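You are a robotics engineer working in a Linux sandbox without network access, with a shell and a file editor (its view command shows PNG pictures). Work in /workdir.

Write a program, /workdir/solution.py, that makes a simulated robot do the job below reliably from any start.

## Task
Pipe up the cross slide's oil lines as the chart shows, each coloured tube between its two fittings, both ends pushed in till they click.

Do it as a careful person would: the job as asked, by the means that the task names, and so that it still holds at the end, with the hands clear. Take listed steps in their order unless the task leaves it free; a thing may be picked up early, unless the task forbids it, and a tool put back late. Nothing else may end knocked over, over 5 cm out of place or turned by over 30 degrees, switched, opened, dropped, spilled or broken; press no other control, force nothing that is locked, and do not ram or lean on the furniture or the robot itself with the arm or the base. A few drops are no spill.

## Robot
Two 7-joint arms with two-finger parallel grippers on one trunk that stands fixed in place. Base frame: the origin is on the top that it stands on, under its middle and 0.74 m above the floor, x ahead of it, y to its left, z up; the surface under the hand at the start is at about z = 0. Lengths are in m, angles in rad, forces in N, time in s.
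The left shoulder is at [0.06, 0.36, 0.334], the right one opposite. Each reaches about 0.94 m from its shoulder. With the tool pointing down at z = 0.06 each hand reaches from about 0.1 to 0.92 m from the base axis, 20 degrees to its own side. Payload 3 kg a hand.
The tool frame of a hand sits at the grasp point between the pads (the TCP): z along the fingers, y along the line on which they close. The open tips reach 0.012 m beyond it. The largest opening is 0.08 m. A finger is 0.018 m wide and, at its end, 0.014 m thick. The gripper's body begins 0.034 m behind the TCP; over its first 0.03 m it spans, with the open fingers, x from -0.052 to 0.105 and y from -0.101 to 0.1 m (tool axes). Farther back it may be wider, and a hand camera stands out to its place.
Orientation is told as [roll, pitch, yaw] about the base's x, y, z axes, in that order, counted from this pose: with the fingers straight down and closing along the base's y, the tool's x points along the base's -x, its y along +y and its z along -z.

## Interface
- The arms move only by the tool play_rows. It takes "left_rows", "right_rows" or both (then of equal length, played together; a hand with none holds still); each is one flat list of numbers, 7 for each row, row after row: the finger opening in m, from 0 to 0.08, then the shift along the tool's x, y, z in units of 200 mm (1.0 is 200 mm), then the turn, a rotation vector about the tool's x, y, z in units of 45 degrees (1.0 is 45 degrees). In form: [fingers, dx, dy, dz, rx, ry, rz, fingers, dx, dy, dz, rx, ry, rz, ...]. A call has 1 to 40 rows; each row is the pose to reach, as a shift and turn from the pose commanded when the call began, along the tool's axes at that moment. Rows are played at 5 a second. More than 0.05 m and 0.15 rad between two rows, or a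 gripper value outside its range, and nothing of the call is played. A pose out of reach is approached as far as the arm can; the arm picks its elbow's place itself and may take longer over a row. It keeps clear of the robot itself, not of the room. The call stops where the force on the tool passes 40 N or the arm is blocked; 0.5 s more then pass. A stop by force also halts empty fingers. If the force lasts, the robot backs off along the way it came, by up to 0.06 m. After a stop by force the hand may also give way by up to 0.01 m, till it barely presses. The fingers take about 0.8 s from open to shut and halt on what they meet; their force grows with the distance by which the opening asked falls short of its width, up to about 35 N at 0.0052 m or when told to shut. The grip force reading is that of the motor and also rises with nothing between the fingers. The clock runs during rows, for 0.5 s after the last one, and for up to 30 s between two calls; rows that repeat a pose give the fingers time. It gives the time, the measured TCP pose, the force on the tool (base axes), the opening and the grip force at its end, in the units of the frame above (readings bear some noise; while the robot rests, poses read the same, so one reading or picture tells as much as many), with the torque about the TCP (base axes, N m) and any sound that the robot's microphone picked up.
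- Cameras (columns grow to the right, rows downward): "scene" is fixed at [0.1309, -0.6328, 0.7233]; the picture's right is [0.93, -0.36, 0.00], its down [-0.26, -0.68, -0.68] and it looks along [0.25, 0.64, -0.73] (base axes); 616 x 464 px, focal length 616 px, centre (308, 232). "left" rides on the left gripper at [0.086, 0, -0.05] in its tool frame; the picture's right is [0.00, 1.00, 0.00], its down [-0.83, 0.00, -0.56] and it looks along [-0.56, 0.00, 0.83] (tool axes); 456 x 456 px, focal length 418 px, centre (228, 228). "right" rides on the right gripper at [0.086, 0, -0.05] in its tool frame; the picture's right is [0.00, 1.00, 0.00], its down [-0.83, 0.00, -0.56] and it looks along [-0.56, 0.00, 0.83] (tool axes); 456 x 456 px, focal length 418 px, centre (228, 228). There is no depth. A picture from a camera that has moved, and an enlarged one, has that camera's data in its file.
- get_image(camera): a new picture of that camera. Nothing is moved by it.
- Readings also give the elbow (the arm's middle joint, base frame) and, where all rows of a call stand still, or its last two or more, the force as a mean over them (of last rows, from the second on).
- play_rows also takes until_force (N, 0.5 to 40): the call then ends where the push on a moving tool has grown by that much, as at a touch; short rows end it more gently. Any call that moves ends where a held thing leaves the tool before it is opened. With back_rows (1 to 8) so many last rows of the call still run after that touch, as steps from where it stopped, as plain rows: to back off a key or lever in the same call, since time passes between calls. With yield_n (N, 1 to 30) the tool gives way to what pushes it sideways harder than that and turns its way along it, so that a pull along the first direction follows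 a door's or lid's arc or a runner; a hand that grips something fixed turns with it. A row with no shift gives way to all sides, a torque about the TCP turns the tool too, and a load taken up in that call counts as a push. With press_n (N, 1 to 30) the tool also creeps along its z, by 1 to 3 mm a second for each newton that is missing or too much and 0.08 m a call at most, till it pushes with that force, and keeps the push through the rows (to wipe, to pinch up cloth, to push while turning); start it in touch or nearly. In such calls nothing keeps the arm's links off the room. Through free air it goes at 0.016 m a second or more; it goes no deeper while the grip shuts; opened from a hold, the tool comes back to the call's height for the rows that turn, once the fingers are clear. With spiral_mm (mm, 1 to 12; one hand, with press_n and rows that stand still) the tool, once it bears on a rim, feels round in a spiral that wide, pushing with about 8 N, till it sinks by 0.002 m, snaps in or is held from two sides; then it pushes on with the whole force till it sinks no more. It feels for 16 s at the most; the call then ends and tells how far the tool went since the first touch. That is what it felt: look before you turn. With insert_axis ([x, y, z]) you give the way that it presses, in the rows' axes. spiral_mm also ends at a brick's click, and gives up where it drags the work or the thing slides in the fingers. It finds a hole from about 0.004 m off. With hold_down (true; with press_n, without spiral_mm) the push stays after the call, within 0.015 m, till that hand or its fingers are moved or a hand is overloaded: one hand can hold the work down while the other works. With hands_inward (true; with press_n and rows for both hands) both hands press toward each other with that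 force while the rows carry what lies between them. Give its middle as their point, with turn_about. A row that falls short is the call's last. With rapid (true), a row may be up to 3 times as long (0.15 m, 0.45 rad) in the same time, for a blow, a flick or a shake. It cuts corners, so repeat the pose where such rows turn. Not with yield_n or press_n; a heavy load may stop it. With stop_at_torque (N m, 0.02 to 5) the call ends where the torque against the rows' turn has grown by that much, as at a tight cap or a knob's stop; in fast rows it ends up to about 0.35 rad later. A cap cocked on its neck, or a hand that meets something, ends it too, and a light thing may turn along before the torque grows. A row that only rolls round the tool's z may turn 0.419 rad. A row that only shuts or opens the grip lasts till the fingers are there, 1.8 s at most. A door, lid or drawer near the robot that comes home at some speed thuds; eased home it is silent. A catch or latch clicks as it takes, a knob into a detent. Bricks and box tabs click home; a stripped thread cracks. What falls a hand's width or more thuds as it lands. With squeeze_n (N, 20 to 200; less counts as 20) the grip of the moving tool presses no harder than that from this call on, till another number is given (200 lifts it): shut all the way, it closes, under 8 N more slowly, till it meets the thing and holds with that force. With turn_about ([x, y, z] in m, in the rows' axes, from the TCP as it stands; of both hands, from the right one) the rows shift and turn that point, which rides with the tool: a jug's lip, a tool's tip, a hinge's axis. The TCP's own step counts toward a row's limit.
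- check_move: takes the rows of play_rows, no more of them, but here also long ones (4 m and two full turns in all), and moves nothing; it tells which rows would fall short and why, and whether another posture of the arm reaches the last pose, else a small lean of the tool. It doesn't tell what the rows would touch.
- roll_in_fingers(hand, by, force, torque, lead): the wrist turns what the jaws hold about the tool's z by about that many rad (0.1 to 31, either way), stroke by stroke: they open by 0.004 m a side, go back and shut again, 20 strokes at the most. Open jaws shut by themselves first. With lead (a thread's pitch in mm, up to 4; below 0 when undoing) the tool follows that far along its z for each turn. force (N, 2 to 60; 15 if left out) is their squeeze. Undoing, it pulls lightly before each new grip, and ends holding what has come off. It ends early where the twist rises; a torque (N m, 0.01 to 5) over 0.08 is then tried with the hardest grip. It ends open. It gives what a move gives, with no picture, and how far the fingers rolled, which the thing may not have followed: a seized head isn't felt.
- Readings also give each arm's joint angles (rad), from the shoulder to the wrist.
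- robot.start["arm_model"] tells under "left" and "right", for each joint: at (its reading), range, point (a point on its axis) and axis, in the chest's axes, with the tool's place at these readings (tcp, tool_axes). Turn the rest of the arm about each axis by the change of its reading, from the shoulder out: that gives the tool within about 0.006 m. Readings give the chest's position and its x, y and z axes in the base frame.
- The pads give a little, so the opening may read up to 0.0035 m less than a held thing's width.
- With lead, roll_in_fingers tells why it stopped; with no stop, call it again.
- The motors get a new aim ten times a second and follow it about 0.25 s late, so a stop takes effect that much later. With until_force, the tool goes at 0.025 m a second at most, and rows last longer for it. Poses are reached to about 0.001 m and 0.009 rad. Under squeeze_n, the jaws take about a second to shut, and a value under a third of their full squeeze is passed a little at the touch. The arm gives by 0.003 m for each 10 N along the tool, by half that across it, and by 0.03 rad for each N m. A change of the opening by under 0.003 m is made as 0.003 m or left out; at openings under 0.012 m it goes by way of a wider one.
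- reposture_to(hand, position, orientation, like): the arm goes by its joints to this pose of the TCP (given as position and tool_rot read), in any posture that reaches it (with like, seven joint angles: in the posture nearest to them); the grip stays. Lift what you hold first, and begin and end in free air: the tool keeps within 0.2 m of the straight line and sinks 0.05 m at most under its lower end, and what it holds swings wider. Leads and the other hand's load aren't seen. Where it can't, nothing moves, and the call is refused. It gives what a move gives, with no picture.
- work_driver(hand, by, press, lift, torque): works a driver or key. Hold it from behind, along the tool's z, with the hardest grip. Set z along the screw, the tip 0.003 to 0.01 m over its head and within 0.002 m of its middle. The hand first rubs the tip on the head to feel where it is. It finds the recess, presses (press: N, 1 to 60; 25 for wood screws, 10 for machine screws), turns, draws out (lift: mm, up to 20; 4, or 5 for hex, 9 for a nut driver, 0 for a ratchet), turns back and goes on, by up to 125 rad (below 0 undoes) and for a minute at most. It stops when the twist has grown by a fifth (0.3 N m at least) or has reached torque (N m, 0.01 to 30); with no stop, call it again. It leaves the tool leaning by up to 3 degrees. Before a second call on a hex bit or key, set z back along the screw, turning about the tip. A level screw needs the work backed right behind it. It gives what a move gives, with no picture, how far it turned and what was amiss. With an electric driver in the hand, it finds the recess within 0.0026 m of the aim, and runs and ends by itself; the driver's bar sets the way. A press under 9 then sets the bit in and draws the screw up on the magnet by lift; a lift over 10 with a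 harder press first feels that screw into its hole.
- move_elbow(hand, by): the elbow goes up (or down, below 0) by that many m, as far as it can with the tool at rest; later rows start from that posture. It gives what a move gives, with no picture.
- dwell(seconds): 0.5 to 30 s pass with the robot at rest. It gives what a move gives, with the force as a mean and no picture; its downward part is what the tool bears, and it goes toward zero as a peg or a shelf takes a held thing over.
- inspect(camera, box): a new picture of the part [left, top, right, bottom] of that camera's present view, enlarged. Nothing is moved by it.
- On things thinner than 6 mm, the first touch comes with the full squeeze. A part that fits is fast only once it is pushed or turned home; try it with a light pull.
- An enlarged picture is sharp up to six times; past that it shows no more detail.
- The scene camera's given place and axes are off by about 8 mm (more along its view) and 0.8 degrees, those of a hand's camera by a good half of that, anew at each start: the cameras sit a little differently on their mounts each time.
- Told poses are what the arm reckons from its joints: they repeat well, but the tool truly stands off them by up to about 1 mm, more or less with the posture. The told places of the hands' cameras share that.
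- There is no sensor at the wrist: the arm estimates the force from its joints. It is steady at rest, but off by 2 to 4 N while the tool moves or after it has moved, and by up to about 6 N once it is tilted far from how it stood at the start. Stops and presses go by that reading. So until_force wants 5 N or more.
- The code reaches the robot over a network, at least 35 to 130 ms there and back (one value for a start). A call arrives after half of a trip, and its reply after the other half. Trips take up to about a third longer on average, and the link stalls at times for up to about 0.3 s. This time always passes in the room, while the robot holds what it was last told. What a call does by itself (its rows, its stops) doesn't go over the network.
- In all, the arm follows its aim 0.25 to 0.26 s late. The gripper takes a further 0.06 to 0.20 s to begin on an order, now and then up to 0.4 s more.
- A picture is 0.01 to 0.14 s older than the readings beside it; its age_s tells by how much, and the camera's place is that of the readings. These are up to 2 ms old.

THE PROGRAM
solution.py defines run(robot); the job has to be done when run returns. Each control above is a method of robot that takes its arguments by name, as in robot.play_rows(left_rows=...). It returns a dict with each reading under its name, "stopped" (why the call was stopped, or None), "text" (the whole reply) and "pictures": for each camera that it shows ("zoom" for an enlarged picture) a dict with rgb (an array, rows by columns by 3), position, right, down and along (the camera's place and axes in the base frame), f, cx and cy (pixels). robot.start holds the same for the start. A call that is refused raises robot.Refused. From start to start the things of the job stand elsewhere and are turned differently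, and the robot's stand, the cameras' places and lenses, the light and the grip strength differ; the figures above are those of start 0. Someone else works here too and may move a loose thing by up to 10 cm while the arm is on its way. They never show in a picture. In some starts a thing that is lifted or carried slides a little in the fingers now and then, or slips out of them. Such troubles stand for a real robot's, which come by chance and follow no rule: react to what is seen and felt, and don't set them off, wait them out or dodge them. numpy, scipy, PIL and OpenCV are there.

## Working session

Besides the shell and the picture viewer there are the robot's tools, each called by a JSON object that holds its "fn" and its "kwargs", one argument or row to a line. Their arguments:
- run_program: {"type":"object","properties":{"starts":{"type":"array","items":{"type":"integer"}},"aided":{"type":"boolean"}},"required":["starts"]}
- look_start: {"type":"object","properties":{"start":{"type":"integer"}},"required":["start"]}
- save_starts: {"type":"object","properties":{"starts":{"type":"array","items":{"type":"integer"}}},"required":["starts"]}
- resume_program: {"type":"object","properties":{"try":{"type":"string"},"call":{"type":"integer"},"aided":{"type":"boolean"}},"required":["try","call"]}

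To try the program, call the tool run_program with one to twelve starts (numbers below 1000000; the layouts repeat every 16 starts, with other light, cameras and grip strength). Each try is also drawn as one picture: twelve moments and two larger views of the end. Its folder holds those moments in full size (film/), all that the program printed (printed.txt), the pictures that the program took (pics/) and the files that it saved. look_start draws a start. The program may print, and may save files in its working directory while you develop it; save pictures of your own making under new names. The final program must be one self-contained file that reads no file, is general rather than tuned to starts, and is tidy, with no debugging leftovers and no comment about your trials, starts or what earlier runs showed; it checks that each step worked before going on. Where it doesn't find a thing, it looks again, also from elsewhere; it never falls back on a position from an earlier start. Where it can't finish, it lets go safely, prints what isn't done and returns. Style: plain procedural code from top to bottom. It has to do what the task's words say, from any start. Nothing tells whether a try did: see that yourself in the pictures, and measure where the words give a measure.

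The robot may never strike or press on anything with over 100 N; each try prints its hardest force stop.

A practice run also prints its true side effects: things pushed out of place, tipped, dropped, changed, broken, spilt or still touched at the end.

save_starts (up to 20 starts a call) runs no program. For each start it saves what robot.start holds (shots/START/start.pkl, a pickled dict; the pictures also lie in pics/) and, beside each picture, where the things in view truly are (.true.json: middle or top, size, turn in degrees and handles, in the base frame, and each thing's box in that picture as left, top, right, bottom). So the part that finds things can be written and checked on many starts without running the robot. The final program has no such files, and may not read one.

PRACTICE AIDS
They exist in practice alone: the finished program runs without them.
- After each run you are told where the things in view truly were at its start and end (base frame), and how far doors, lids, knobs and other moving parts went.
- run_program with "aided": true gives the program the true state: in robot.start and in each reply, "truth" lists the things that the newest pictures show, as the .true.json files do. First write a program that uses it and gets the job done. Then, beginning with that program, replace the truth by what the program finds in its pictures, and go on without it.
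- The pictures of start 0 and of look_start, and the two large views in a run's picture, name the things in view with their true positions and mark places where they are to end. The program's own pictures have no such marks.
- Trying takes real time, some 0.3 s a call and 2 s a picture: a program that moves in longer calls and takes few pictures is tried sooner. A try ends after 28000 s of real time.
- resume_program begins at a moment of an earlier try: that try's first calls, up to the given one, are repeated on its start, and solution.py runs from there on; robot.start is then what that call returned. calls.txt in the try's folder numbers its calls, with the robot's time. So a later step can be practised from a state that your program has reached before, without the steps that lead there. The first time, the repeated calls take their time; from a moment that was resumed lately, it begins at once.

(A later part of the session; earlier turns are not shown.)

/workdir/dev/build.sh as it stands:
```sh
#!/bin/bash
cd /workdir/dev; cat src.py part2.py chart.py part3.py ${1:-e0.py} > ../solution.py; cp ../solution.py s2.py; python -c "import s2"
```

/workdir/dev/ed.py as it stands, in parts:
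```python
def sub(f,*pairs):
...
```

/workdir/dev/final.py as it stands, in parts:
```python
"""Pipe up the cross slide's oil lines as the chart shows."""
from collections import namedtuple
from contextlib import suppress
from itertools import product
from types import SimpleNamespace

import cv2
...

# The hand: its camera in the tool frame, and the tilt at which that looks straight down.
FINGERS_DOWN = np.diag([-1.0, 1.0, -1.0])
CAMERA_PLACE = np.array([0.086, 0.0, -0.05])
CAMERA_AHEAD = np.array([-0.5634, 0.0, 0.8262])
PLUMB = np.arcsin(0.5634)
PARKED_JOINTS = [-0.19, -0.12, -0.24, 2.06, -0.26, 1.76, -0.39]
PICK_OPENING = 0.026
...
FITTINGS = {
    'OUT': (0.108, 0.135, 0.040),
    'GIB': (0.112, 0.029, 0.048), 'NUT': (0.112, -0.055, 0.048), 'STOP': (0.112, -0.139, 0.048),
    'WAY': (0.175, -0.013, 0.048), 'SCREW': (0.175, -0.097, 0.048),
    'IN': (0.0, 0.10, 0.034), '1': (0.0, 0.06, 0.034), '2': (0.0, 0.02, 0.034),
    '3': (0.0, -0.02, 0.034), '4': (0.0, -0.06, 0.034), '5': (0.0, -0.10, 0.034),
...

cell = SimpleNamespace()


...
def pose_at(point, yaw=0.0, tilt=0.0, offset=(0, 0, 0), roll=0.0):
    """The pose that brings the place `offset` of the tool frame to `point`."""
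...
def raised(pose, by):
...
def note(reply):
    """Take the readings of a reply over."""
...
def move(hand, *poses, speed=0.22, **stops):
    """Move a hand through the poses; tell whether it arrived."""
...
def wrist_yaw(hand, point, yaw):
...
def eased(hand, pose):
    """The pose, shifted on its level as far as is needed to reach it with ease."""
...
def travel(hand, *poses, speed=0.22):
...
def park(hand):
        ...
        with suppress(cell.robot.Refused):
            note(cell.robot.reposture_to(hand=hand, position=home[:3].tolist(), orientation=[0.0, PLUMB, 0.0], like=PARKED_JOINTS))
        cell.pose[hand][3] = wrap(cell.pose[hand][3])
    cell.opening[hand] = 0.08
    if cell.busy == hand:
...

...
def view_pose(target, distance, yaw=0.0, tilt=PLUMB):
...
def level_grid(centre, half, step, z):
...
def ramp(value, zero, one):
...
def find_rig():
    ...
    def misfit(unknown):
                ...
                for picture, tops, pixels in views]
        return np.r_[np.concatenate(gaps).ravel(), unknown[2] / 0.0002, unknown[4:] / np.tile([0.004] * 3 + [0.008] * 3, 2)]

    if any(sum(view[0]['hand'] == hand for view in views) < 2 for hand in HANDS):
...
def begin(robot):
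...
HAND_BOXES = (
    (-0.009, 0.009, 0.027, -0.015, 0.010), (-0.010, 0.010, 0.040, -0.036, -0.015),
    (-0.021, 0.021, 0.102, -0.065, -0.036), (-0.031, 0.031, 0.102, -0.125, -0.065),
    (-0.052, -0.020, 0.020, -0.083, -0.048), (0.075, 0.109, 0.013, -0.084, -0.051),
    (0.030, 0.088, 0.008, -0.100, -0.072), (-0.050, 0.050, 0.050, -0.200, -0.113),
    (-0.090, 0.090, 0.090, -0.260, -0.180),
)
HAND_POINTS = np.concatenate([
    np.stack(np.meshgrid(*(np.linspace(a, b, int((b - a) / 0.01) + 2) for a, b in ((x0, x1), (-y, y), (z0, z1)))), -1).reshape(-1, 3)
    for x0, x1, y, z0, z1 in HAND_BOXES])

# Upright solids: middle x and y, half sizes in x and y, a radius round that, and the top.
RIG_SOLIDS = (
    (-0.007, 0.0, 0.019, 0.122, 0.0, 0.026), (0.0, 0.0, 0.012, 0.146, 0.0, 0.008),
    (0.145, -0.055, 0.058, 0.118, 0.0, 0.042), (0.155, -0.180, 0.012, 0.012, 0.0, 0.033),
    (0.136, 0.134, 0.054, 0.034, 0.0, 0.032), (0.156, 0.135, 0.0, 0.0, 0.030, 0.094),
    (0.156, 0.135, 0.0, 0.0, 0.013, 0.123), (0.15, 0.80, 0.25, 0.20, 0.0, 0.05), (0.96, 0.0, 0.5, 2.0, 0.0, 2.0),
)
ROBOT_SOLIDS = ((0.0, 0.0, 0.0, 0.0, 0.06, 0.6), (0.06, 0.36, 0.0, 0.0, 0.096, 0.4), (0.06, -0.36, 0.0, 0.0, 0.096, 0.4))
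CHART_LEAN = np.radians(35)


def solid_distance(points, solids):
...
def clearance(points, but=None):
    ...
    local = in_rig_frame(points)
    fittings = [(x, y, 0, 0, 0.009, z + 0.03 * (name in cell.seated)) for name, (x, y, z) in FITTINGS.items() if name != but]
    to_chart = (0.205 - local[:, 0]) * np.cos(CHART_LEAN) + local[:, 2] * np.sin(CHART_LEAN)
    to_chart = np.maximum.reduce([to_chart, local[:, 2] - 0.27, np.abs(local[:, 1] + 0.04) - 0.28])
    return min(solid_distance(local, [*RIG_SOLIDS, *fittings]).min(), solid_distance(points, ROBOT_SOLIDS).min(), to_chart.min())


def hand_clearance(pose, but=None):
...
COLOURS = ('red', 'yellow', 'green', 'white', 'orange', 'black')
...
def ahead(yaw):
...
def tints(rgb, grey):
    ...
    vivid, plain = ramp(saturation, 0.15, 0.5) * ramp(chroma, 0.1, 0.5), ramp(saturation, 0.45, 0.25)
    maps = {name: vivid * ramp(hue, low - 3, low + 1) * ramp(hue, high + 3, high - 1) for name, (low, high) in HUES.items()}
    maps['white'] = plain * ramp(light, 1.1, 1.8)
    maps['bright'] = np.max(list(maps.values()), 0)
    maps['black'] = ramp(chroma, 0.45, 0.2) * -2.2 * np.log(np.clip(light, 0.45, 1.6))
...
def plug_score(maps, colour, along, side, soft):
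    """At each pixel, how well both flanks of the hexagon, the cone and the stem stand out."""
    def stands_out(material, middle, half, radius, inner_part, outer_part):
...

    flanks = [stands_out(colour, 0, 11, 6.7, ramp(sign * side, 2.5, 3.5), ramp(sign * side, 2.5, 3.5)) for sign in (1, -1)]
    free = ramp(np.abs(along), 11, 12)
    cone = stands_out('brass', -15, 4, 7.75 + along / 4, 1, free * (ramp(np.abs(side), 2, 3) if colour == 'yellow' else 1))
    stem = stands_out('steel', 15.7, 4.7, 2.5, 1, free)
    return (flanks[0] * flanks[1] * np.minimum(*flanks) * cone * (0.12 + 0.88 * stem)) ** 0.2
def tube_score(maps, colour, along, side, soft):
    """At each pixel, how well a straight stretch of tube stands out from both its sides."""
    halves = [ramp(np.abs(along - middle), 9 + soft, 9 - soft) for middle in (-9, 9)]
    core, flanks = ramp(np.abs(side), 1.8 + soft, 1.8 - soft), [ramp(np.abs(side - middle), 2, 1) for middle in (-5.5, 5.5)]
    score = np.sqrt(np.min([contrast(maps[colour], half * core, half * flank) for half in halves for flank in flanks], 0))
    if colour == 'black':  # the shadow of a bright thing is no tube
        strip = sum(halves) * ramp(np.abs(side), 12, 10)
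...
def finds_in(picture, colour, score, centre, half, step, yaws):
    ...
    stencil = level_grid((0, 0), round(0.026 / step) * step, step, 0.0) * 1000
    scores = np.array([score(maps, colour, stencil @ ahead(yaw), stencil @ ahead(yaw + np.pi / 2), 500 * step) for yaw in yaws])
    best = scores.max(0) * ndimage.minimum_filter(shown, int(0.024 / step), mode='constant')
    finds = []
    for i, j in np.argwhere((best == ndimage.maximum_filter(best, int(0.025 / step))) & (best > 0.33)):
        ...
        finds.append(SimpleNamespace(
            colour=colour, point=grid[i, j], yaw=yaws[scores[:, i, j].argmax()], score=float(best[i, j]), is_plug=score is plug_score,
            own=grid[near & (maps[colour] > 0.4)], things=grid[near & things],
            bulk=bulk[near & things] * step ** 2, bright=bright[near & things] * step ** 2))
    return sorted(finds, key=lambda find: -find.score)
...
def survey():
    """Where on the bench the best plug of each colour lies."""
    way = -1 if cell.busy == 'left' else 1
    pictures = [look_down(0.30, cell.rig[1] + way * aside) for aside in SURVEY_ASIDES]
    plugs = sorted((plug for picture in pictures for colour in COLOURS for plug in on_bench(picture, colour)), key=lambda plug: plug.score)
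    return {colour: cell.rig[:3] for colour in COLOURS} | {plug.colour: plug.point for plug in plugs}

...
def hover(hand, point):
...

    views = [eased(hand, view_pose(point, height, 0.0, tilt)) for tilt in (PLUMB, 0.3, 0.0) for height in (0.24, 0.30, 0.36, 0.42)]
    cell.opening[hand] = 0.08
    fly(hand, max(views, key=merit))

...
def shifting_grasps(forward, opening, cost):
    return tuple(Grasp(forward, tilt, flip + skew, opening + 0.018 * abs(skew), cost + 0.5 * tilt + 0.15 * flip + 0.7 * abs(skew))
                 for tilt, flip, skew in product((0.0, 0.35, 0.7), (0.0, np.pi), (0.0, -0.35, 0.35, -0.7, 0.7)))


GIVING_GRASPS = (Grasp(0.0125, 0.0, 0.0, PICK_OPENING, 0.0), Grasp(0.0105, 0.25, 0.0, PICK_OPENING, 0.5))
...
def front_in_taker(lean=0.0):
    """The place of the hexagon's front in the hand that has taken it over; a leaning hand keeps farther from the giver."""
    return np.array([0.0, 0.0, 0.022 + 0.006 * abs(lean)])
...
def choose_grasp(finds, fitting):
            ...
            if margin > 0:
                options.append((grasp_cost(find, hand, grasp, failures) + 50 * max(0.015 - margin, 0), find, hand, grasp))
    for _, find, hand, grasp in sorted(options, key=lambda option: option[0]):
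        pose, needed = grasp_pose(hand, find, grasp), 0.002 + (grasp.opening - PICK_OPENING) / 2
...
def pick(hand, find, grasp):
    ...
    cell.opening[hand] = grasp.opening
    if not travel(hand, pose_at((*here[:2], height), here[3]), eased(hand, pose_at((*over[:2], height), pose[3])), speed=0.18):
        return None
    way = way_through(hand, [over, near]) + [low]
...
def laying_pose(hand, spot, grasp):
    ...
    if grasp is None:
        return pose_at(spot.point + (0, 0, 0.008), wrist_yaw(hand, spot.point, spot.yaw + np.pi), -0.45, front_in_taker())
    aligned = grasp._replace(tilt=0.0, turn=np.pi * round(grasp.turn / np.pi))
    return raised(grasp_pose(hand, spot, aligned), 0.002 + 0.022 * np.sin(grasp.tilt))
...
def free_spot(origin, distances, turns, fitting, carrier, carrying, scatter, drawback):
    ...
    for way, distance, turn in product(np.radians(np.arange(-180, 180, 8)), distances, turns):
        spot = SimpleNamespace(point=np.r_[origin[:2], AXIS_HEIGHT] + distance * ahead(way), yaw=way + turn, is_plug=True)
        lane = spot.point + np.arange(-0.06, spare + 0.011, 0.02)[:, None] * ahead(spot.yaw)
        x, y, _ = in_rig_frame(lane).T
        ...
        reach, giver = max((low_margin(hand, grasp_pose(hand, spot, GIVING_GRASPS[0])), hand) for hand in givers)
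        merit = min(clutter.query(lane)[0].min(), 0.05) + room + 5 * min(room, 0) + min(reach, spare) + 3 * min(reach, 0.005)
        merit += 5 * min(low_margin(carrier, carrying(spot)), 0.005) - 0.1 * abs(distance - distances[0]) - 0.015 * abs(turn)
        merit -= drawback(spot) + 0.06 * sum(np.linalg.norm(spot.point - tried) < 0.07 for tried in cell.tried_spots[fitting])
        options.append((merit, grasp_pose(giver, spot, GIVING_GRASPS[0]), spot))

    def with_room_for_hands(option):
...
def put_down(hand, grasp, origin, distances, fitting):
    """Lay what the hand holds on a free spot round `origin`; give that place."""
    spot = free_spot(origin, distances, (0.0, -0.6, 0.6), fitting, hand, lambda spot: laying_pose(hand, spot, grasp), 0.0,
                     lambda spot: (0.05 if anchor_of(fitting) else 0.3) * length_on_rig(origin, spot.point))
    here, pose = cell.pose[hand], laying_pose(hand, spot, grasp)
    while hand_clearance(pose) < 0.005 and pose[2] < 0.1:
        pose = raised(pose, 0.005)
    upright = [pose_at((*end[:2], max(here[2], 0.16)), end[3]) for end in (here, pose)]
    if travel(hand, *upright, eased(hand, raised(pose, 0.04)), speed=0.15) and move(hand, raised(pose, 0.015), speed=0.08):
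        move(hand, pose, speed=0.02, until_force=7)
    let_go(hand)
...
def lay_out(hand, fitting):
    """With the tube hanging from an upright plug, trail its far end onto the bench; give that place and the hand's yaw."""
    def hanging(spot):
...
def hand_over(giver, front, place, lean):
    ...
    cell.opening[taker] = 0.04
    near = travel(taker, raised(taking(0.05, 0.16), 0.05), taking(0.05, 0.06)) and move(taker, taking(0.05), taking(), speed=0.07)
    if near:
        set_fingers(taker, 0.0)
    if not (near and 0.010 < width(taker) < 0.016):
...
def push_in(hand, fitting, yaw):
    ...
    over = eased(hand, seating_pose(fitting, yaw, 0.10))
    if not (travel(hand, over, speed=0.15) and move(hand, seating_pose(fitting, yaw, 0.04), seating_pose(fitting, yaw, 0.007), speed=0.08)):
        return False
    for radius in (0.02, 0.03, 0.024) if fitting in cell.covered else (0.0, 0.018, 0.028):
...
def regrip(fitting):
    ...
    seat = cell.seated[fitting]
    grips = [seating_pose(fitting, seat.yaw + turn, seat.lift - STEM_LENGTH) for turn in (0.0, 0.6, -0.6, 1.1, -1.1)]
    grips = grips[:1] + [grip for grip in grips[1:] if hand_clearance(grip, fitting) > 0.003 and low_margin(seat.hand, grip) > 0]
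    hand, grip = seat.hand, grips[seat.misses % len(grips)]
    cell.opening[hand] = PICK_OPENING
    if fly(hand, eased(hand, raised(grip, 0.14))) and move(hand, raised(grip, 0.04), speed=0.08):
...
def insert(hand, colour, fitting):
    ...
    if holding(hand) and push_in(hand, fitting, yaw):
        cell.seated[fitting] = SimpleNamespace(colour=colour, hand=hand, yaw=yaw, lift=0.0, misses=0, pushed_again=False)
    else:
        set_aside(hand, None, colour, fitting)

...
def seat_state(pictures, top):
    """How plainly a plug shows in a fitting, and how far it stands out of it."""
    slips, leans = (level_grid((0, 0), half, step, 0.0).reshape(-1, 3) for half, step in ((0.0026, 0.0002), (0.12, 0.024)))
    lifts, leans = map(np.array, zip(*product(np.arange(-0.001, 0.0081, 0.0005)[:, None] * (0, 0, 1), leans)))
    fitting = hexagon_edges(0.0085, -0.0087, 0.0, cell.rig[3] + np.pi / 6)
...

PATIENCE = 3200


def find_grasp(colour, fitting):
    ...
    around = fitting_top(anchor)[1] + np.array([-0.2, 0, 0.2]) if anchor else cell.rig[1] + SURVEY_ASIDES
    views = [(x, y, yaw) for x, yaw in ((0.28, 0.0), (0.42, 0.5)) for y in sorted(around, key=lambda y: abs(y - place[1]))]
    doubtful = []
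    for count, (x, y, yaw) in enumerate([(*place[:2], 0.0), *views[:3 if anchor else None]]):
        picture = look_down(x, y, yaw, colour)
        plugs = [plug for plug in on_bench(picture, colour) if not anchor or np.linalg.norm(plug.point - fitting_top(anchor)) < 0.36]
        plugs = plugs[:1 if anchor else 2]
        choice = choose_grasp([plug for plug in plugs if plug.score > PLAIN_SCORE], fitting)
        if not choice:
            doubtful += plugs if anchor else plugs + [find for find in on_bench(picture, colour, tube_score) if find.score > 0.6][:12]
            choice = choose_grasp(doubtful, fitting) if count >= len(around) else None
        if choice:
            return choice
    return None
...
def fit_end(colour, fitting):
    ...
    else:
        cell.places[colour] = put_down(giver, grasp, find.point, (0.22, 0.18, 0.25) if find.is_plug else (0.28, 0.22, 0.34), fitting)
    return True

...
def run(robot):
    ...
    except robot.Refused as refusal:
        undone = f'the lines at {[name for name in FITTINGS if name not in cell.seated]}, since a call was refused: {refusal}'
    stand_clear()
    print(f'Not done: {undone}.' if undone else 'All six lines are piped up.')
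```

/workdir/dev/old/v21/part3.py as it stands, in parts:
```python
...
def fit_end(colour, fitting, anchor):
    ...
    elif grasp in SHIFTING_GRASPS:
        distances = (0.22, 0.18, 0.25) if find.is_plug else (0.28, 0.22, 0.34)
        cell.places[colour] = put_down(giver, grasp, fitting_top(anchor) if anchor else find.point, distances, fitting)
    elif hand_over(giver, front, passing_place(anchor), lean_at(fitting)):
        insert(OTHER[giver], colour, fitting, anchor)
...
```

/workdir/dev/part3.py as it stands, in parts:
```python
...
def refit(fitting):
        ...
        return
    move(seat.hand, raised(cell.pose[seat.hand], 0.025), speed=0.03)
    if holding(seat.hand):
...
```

```bash
cd /workdir/dev; cat mock.py; cat > p8.py <<'E'
FILES = ['src.py', 'part2.py', 'chart.py', 'part3.py']
S = {f: open(f).read() for f in FILES}
def rep(a, b):
    hits = [f for f in FILES if a in S[f]]
    assert len(hits) == 1 and S[hits[0]].count(a) == 1, (hits, a)
    S[hits[0]] = S[hits[0]].replace(a, b)

rep('''"""Pipe up the cross slide's oil lines as the chart shows."""''',
'''"""Pipe up the cross slide's oil lines as the chart shows.

The hands' cameras find the fittings, read the chart and look for the plugs at the tubes' ends. One hand picks a plug
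off the bench and passes it to the other, which holds it upright and pushes it in till it clicks. Every seat is then
looked at from several sides, and whatever is out or stands too high is fitted again.
"""''')
rep("cell = SimpleNamespace()\n", "# What is known of the robot and the job so far; see begin().\ncell = SimpleNamespace()\n")
rep('''            note(cell.robot.reposture_to(hand=hand, position=home[:3].tolist(), orientation=[0.0, PLUMB, 0.0], like=PARKED_JOINTS))
''', '''            note(cell.robot.reposture_to(hand=hand, position=home[:3].tolist(), orientation=[0.0, PLUMB, 0.0],
                                         like=PARKED_JOINTS))
''')
rep('''        return np.r_[np.concatenate(gaps).ravel(), unknown[2] / 0.0002, unknown[4:] / np.tile([0.004] * 3 + [0.008] * 3, 2)]
''', '''        return np.r_[np.concatenate(gaps).ravel(), unknown[2] / 0.0002, unknown[4:] / np.tile(MOUNT_PLAY, 2)]
''')
rep("PLUMB = np.arcsin(0.5634)\n", "MOUNT_PLAY = (0.004, 0.004, 0.004, 0.008, 0.008, 0.008)\nPLUMB = np.arcsin(0.5634)\n")
rep("# The hand: its camera in the tool frame, and the tilt at which that looks straight down.\n",
    "# The hand: its camera in the tool frame, the play of that camera's mount, and the tilt at which it looks down.\n")
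rep('''HAND_POINTS = np.concatenate([
    np.stack(np.meshgrid(*(np.linspace(a, b, int((b - a) / 0.01) + 2) for a, b in ((x0, x1), (-y, y), (z0, z1)))), -1).reshape(-1, 3)
    for x0, x1, y, z0, z1 in HAND_BOXES])
''', '''HAND_POINTS = np.array([
    point for x0, x1, y, z0, z1 in HAND_BOXES
    for point in product(*(np.linspace(a, b, int((b - a) / 0.01) + 2) for a, b in ((x0, x1), (-y, y), (z0, z1))))])
''')
rep('''ROBOT_SOLIDS = ((0.0, 0.0, 0.0, 0.0, 0.06, 0.6), (0.06, 0.36, 0.0, 0.0, 0.096, 0.4), (0.06, -0.36, 0.0, 0.0, 0.096, 0.4))
''', '''ROBOT_SOLIDS = (
    (0.0, 0.0, 0.0, 0.0, 0.06, 0.6), (0.06, 0.36, 0.0, 0.0, 0.096, 0.4), (0.06, -0.36, 0.0, 0.0, 0.096, 0.4),
)
''')
rep('''    fittings = [(x, y, 0, 0, 0.009, z + 0.03 * (name in cell.seated)) for name, (x, y, z) in FITTINGS.items() if name != but]
''', '''    fittings = [(x, y, 0, 0, 0.009, z + 0.03 * (name in cell.seated))
                for name, (x, y, z) in FITTINGS.items() if name != but]
''')
rep('''    return min(solid_distance(local, [*RIG_SOLIDS, *fittings]).min(), solid_distance(points, ROBOT_SOLIDS).min(), to_chart.min())
''', '''    return np.min([solid_distance(local, [*RIG_SOLIDS, *fittings]), solid_distance(points, ROBOT_SOLIDS), to_chart])
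''')
rep('''    maps = {name: vivid * ramp(hue, low - 3, low + 1) * ramp(hue, high + 3, high - 1) for name, (low, high) in HUES.items()}
''', '''    maps = {name: vivid * ramp(hue, low - 3, low + 1) * ramp(hue, high + 3, high - 1)
            for name, (low, high) in HUES.items()}
''')
rep('''    flanks = [stands_out(colour, 0, 11, 6.7, ramp(sign * side, 2.5, 3.5), ramp(sign * side, 2.5, 3.5)) for sign in (1, -1)]
''', '''    flanks = [stands_out(colour, 0, 11, 6.7, part, part) for part in (ramp(side, 2.5, 3.5), ramp(-side, 2.5, 3.5))]
''')
rep('''    cone = stands_out('brass', -15, 4, 7.75 + along / 4, 1, free * (ramp(np.abs(side), 2, 3) if colour == 'yellow' else 1))
''', '''    off_tube = ramp(np.abs(side), 2, 3) if colour == 'yellow' else 1
    cone = stands_out('brass', -15, 4, 7.75 + along / 4, 1, free * off_tube)
''')
rep('''    """At each pixel, how well both flanks of the hexagon, the cone and the stem stand out."""''',
    '''    """At each pixel, how well both flanks of the hexagon, the cone and the stem stand out. Lengths are in mm."""''')
rep('''    """At each pixel, how well a straight stretch of tube stands out from both its sides."""''',
    '''    """At each pixel, how well a straight stretch of tube stands out from both its sides. Lengths are in mm."""''')
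rep('''    core, flanks = ramp(np.abs(side), 1.8 + soft, 1.8 - soft), [ramp(np.abs(side - middle), 2, 1) for middle in (-5.5, 5.5)]
    score = np.sqrt(np.min([contrast(maps[colour], half * core, half * flank) for half in halves for flank in flanks], 0))
''', '''    flanks = [ramp(np.abs(side - middle), 2, 1) for middle in (-5.5, 5.5)]
    core = ramp(np.abs(side), 1.8 + soft, 1.8 - soft)
    contrasts = [contrast(maps[colour], half * core, half * flank) for half, flank in product(halves, flanks)]
    score = np.sqrt(np.min(contrasts, 0))
''')
rep('''    scores = np.array([score(maps, colour, stencil @ ahead(yaw), stencil @ ahead(yaw + np.pi / 2), 500 * step) for yaw in yaws])
''', '''    scores = np.array([score(maps, colour, stencil @ ahead(yaw), stencil @ ahead(yaw + np.pi / 2), 500 * step)
                       for yaw in yaws])
''')
rep('''            colour=colour, point=grid[i, j], yaw=yaws[scores[:, i, j].argmax()], score=float(best[i, j]), is_plug=score is plug_score,
            own=grid[near & (maps[colour] > 0.4)], things=grid[near & things],
''', '''            colour=colour, point=grid[i, j], yaw=yaws[scores[:, i, j].argmax()], score=float(best[i, j]),
            is_plug=score is plug_score, own=grid[near & (maps[colour] > 0.4)], things=grid[near & things],
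''')
rep('''    plugs = sorted((plug for picture in pictures for colour in COLOURS for plug in on_bench(picture, colour)), key=lambda plug: plug.score)
''', '''    plugs = [plug for picture, colour in product(pictures, COLOURS) for plug in on_bench(picture, colour)]
    plugs.sort(key=lambda plug: plug.score)
''')
rep('''    """Where on the bench the best plug of each colour lies."""''',
    '''    """Where the best plug of each colour lies; the search for one that doesn't show is to begin at the rig."""''')
rep('''    views = [eased(hand, view_pose(point, height, 0.0, tilt)) for tilt in (PLUMB, 0.3, 0.0) for height in (0.24, 0.30, 0.36, 0.42)]
''', '''    views = [eased(hand, view_pose(point, height, 0.0, tilt))
             for tilt, height in product((PLUMB, 0.3, 0.0), (0.24, 0.30, 0.36, 0.42))]
''')
rep('''    return tuple(Grasp(forward, tilt, flip + skew, opening + 0.018 * abs(skew), cost + 0.5 * tilt + 0.15 * flip + 0.7 * abs(skew))
                 for tilt, flip, skew in product((0.0, 0.35, 0.7), (0.0, np.pi), (0.0, -0.35, 0.35, -0.7, 0.7)))
''', '''    return tuple(
        Grasp(forward, tilt, flip + skew, opening + 0.018 * abs(skew), cost + tilt / 2 + 0.15 * flip + 0.7 * abs(skew))
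        for tilt, flip, skew in product((0.0, 0.35, 0.7), (0.0, np.pi), (0.0, -0.35, 0.35, -0.7, 0.7)))
''')
rep('''    """The place of the hexagon's front in the hand that has taken it over; a leaning hand keeps farther from the giver."""''',
    '''    """The place of the hexagon's front in the hand that took it over; a leaning hand keeps farther from the giver."""''')
rep('''                options.append((grasp_cost(find, hand, grasp, failures) + 50 * max(0.015 - margin, 0), find, hand, grasp))
''', '''                cost = grasp_cost(find, hand, grasp, failures) + 50 * max(0.015 - margin, 0)
                options.append((cost, find, hand, grasp))
''')
rep('''    if not travel(hand, pose_at((*here[:2], height), here[3]), eased(hand, pose_at((*over[:2], height), pose[3])), speed=0.18):
''', '''    upright = pose_at((*here[:2], height), here[3]), eased(hand, pose_at((*over[:2], height), pose[3]))
    if not travel(hand, *upright, speed=0.18):
''')
rep('''        return pose_at(spot.point + (0, 0, 0.008), wrist_yaw(hand, spot.point, spot.yaw + np.pi), -0.45, front_in_taker())
''', '''        yaw = wrist_yaw(hand, spot.point, spot.yaw + np.pi)
        return pose_at(spot.point + (0, 0, 0.008), yaw, -0.45, front_in_taker())
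''')
rep('''        spot = SimpleNamespace(point=np.r_[origin[:2], AXIS_HEIGHT] + distance * ahead(way), yaw=way + turn, is_plug=True)
''', '''        point = np.r_[origin[:2], AXIS_HEIGHT] + distance * ahead(way)
        spot = SimpleNamespace(point=point, yaw=way + turn, is_plug=True)
''')
rep('''        lane = spot.point + np.arange(''', '''        lane = point + np.arange(''')
rep('''        merit = min(clutter.query(lane)[0].min(), 0.05) + room + 5 * min(room, 0) + min(reach, spare) + 3 * min(reach, 0.005)
        merit += 5 * min(low_margin(carrier, carrying(spot)), 0.005) - 0.1 * abs(distance - distances[0]) - 0.015 * abs(turn)
        merit -= drawback(spot) + 0.06 * sum(np.linalg.norm(spot.point - tried) < 0.07 for tried in cell.tried_spots[fitting])
''', '''        merit = min(clutter.query(lane)[0].min(), 0.05) + room + 5 * min(room, 0)
        merit += min(reach, spare) + 3 * min(reach, 0.005) + 5 * min(low_margin(carrier, carrying(spot)), 0.005)
        merit -= 0.1 * abs(distance - distances[0]) + 0.015 * abs(turn) + drawback(spot)
        merit -= 0.06 * sum(np.linalg.norm(point - tried) < 0.07 for tried in cell.tried_spots[fitting])
''')
rep('''    spot = free_spot(origin, distances, (0.0, -0.6, 0.6), fitting, hand, lambda spot: laying_pose(hand, spot, grasp), 0.0,
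                     lambda spot: (0.05 if anchor_of(fitting) else 0.3) * length_on_rig(origin, spot.point))
    here, pose = cell.pose[hand], laying_pose(hand, spot, grasp)
''', '''    def laying(spot):
        return laying_pose(hand, spot, grasp)

    def crossing(spot):
        return (0.05 if anchor_of(fitting) else 0.3) * length_on_rig(origin, spot.point)

    spot = free_spot(origin, distances, (0.0, -0.6, 0.6), fitting, hand, laying, 0.0, crossing)
    here, pose = cell.pose[hand], laying(spot)
''')
rep('''    upright = [pose_at((*end[:2], max(here[2], 0.16)), end[3]) for end in (here, pose)]
    if travel(hand, *upright, eased(hand, raised(pose, 0.04)), speed=0.15) and move(hand, raised(pose, 0.015), speed=0.08):
''', '''    way = [pose_at((*end[:2], max(here[2], 0.16)), end[3]) for end in (here, pose)] + [eased(hand, raised(pose, 0.04))]
    if travel(hand, *way, speed=0.15) and move(hand, raised(pose, 0.015), speed=0.08):
''')
rep('''    """With the tube hanging from an upright plug, trail its far end onto the bench; give that place and the hand's yaw."""''',
    '''    """Trail the far end of the tube that hangs from an upright plug onto the bench; give its place and the yaw."""''')
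rep('''    near = travel(taker, raised(taking(0.05, 0.16), 0.05), taking(0.05, 0.06)) and move(taker, taking(0.05), taking(), speed=0.07)
''', '''    near = travel(taker, raised(taking(0.05, 0.16), 0.05), taking(0.05, 0.06))
    near = near and move(taker, taking(0.05), taking(), speed=0.07)
''')
rep('''    if not (travel(hand, over, speed=0.15) and move(hand, seating_pose(fitting, yaw, 0.04), seating_pose(fitting, yaw, 0.007), speed=0.08)):
''', '''    descent = [seating_pose(fitting, yaw, height) for height in (0.04, 0.007)]
    if not (travel(hand, over, speed=0.15) and move(hand, *descent, speed=0.08)):
''')
rep('''    grips = [seating_pose(fitting, seat.yaw + turn, seat.lift - STEM_LENGTH) for turn in (0.0, 0.6, -0.6, 1.1, -1.1)]
    grips = grips[:1] + [grip for grip in grips[1:] if hand_clearance(grip, fitting) > 0.003 and low_margin(seat.hand, grip) > 0]
    hand, grip = seat.hand, grips[seat.misses % len(grips)]
''', '''    hand, turns = seat.hand, (0.0, 0.6, -0.6, 1.1, -1.1)
    first, *others = [seating_pose(fitting, seat.yaw + turn, seat.lift - STEM_LENGTH) for turn in turns]
    grips = [first] + [grip for grip in others if hand_clearance(grip, fitting) > 0.003 and low_margin(hand, grip) > 0]
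    grip = grips[seat.misses % len(grips)]
''')
rep('''        cell.seated[fitting] = SimpleNamespace(colour=colour, hand=hand, yaw=yaw, lift=0.0, misses=0, pushed_again=False)
''', '''        cell.seated[fitting] = SimpleNamespace(
            colour=colour, hand=hand, yaw=yaw, lift=0.0, misses=0, pushed_again=False)
''')
rep('''    slips, leans = (level_grid((0, 0), half, step, 0.0).reshape(-1, 3) for half, step in ((0.0026, 0.0002), (0.12, 0.024)))
''', '''    slips = level_grid((0, 0), 0.0026, 0.0002, 0.0).reshape(-1, 3)
    leans = level_grid((0, 0), 0.12, 0.024, 0.0).reshape(-1, 3)
''')
rep('''    views = [(x, y, yaw) for x, yaw in ((0.28, 0.0), (0.42, 0.5)) for y in sorted(around, key=lambda y: abs(y - place[1]))]
''', '''    around = sorted(around, key=lambda y: abs(y - place[1]))
    views = [(x, y, yaw) for x, yaw in ((0.28, 0.0), (0.42, 0.5)) for y in around]
''')
rep('''        plugs = [plug for plug in on_bench(picture, colour) if not anchor or np.linalg.norm(plug.point - fitting_top(anchor)) < 0.36]
        plugs = plugs[:1 if anchor else 2]
''', '''        plugs = on_bench(picture, colour)
        if anchor:
            plugs = [plug for plug in plugs if np.linalg.norm(plug.point - fitting_top(anchor)) < TUBE_REACH]
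        plugs = plugs[:1 if anchor else 2]
''')
rep("PATIENCE = 3200\n", "TUBE_REACH = 0.36\nPATIENCE = 3200  # seconds, after which no new try is begun\n")
rep('''            doubtful += plugs if anchor else plugs + [find for find in on_bench(picture, colour, tube_score) if find.score > 0.6][:12]
''', '''            doubtful += plugs
            if not anchor:
                doubtful += [find for find in on_bench(picture, colour, tube_score) if find.score > 0.6][:12]
''')
rep('''        cell.places[colour] = put_down(giver, grasp, find.point, (0.22, 0.18, 0.25) if find.is_plug else (0.28, 0.22, 0.34), fitting)
''', '''        distances = (0.22, 0.18, 0.25) if find.is_plug else (0.28, 0.22, 0.34)
        cell.places[colour] = put_down(giver, grasp, find.point, distances, fitting)
''')
rep('''        undone = f'the lines at {[name for name in FITTINGS if name not in cell.seated]}, since a call was refused: {refusal}'
''', '''        empty = ', '.join(name for name in FITTINGS if name not in cell.seated)
        undone = f'a call was refused ({refusal}); fittings still empty: {empty or "none"}'
''')
for f in FILES:
    open(f, 'w').write(S[f])
E
cp final.py final_before.py; python3 p8.py && ./build.sh && python3 strip.py && awk 'length>120 {print NR": "$0}' final.py
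```

```text
"""Kinematic smoke test: python mock.py FILE SEEDS..."""
import sys,os,importlib.util,numpy as np,time
from types import SimpleNamespace
from scipy.spatial.transform import Rotation as R
spec=importlib.util.spec_from_file_location('sol',sys.argv[1]);S=importlib.util.module_from_spec(spec);spec.loader.exec_module(S)
os.makedirs('/tmp/mock',exist_ok=True);os.chdir('/tmp/mock')
if hasattr(S,'keep'): S.keep=lambda *a,**k:None
class Robot:
    class Refused(Exception): pass
    def __init__(s,rng):
        s.rng=rng;s.t=0;s.p={'left':np.array([.52,.3,.33]),'right':np.array([.56,-.11,.25])};s.A={h:S.FINGERS_DOWN.copy() for h in s.p};s.w={h:.08 for h in s.p};s.start=s.reply();s.worst=(1,None)
    def reply(s,text='',stopped=None):
        r=dict(t=s.t,text=text,stopped=stopped)
        for h in s.p:
            r.update({h+'_position':s.p[h].tolist(),h+'_tool_rot':R.from_matrix(s.A[h]@S.FINGERS_DOWN).as_euler('xyz').tolist(),h+'_gripper_width':s.w[h],h+'_gripper_force':0,h+'_ft_force':[0,0,0],h+'_joint angles':S.PARKED_JOINTS})
        return r
    def play_rows(s,**k):
        text='';stop=None
        for h in s.p:
            if h+'_rows' in k:
                rows=np.reshape(k[h+'_rows'],(-1,7));assert 1<=len(rows)<=40
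                P=np.r_[[[0,0,0]],rows[:,1:4]*.2];Q=R.from_rotvec(np.r_[[[0,0,0]],rows[:,4:]*np.pi/4])
                assert np.linalg.norm(np.diff(P,axis=0),axis=1).max()<=.05 and (Q[:-1].inv()*Q[1:]).magnitude().max()<=.15 and 0<=rows[0,0]<=.08
                n=len(rows)-1
                if 'until_force' in k and s.rng.random()<.15: n=0;stop='uf'
                for i in range(0,n+1,2):
                    pts=S.HAND_POINTS@(s.A[h]@Q[i+1].as_matrix()).T+s.p[h]+s.A[h]@P[i+1]
                    if hasattr(S.cell,'rig') and pts[:,0].max()>S.cell.rig[0]+.45: print('WALL',h,pts[:,0].max().round(3),[f.name for f in __import__('traceback').extract_stack()[-6:-1]])
                s.p[h]=s.p[h]+s.A[h]@P[n+1];s.A[h]=s.A[h]@Q[n+1].as_matrix();s.t+=.5+.2*len(rows)
                if rows[-1,0]>0: s.w[h]=rows[-1,0]
                elif s.w[h]>.0165: s.w[h]=s.rng.choice([.0112,0,.002,.0164],p=[.88,.04,.04,.04])
                elif s.rng.random()<.01: s.w[h]=0
        if 'press_n' in k and s.rng.random()<.6: text='heard: snap'
        if s.rng.random()<.003: text+='heard: pop'
        return s.reply(text,stop)
    def check_move(s,**k): return dict(text='fall short' if s.rng.random()<.05 else '')
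    def pic(s,h,key):
        A=s.A[h];d=A@np.array([-.826,0,-.563])
        return dict(s.reply(),pictures={key:dict(rgb=s.rng.integers(90,110,(456,456,3),dtype=np.uint8),position=s.p[h]+A@S.CAMERA_PLACE,right=A[:,1],down=d,along=A@S.CAMERA_AHEAD,f=418,cx=228,cy=228)})
    def get_image(s,camera): return s.pic(camera if camera!='scene' else 'left',camera)
    def inspect(s,camera,box):
        assert all(type(v) is int and 0<=v<=456 for v in box),box
        return s.pic(camera,'zoom')
    def reposture_to(s,**k): raise s.Refused('no')
for seed in map(int,sys.argv[2:]):
    rng=np.random.default_rng(seed);vars(S.cell).pop('rig',None)
    def find_rig(): S.cell.rig=np.array([rng.choice([.27,.32]),rng.choice([0,.05,.15]),0,0]);return True
    def on_bench(picture,colour,score=S.plug_score):
        if rng.random()<.35: return []
        p=picture['eye']+rng.uniform(-.1,.1,3);p[2]=.006
        return [SimpleNamespace(colour=colour,point=p,yaw=rng.uniform(-3,3),is_plug=score is S.plug_score,score=.7,own=np.array([[0,0,0.]]),things=np.zeros((0,3)),bulk=np.zeros(0),bright=np.zeros(0))]
    S.find_rig=find_rig;S.on_bench=on_bench
    S.read_chart=lambda:{'red':('OUT','IN'),'yellow':('1','WAY'),'green':('2','GIB'),'white':('3','NUT'),'orange':('4','STOP'),'black':('5','SCREW')}
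    S.finds_in=lambda picture,colour,score,centre,half,step,yaws:[SimpleNamespace(colour=colour,point=centre,yaw=yaws[15],is_plug=True,score=.7,own=np.array([[0,0,0.]]),things=np.zeros((0,3)),bulk=np.zeros(0),bright=np.zeros(0))]*(rng.random()<.9)
    S.seat_state=lambda p,t:(rng.choice([.5,.1],p=[.95,.05]),rng.choice([0,.003],p=[.93,.07]))
    S.note_clutter=lambda *a:None
    t0=time.time();S.run(Robot(rng));print(time.time()-t0)
unused ['run', '_']
undefined set()
1287 lines; 0 over 120; 0 over 130; max 120
```

```bash
cd /workdir/dev; sed -i 's/^        text=.'"'"'.;stop=None$/&/' mock.py; python3 - <<'E'
s=open('/workdir/dev/mock.py').read()
if 'CHK' not in s:
    s=s.replace("        text='';stop=None\n","        text='';stop=None;CHK[0]+=1;CHK[1]+=sum(float(np.abs(v).sum()) for n,v in k.items() if n.endswith('_rows'))\n")
    s=s.replace("class Robot:","CHK=[0,0.]\nclass Robot:").replace("print(time.time()-t0)","print(round(time.time()-t0),CHK)")
    open('/workdir/dev/mock.py','w').write(s)
E
(python3 mock.py $PWD/final_before.py 1 2 3 > /tmp/a.txt 2>&1 &  python3 mock.py $PWD/final.py 1 2 3 > /tmp/b.txt 2>&1; wait); cut -c1-200 /tmp/a.txt; cut -c1-200 /tmp/b.txt
cat > t33.py <<'E'
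import importlib.util, pickle, numpy as np
def load(f):
    spec=importlib.util.spec_from_file_location('m'+f[:-3],f);S=importlib.util.module_from_spec(spec);spec.loader.exec_module(S);return S
A,B=load('final_before.py'),load('final.py')
D=[];f=open('../runs/032_start85/data.pkl','rb')
while True:
    try:D.append(pickle.load(f))
    except EOFError:break
rig=[d for d in D if d['tag']=='rig'][0]['rig']
for S in (A,B): S.cell.rig=rig;S.cell.seated={}
print(A.HAND_POINTS.shape,B.HAND_POINTS.shape,np.allclose(np.sort(A.HAND_POINTS,0),np.sort(B.HAND_POINTS,0)))
for d in [d for d in D if d['tag']=='look'][:3]:
    p=dict(d['pic'],rgb=d['pic']['rgb'].astype(np.float32))
    for c in ('red','yellow','black'):
        for sc in ('plug_score','tube_score'):
            a,b=[[(x.point.round(4).tolist(),round(x.score,5)) for x in S.on_bench(p,c,getattr(S,sc))] for S in (A,B)]
            print(a==b,len(a),end='; ')
E
python3 t33.py
```

```text
All six lines are piped up.
41 [977, 14311.051120522781]
All six lines are piped up.
40 [1910, 26597.234464756835]
All six lines are piped up.
37 [2807, 38981.67250124106]
All six lines are piped up.
41 [977, 14311.051120522781]
All six lines are piped up.
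40 [1910, 26597.234464756835]
All six lines are piped up.
37 [2807, 38981.67250124106]
(7954, 3) (7954, 3) True
True 2; True 9; True 0; True 5; True 1; True 1; True 2; True 9; True 0; True 6; True 2; True 5; True 0; True 0; True 2; True 13; True 2; True 5; 
```

```bash
cd /workdir/dev; python3 - <<'E'
from ed import sub
import glob
for f in ['src.py','part2.py','chart.py','part3.py']:
    if "raised(cell.pose[seat.hand], 0.025), speed=0.03)" in open(f).read():
        sub(f,"raised(cell.pose[seat.hand], 0.025), speed=0.03)","raised(cell.pose[seat.hand], 0.025), speed=0.012)"); print(f)
E
./build.sh; python3 strip.py
```

```text
part3.py
unused ['run', '_']
undefined set()
1287 lines; 0 over 120; 0 over 130; max 120
```

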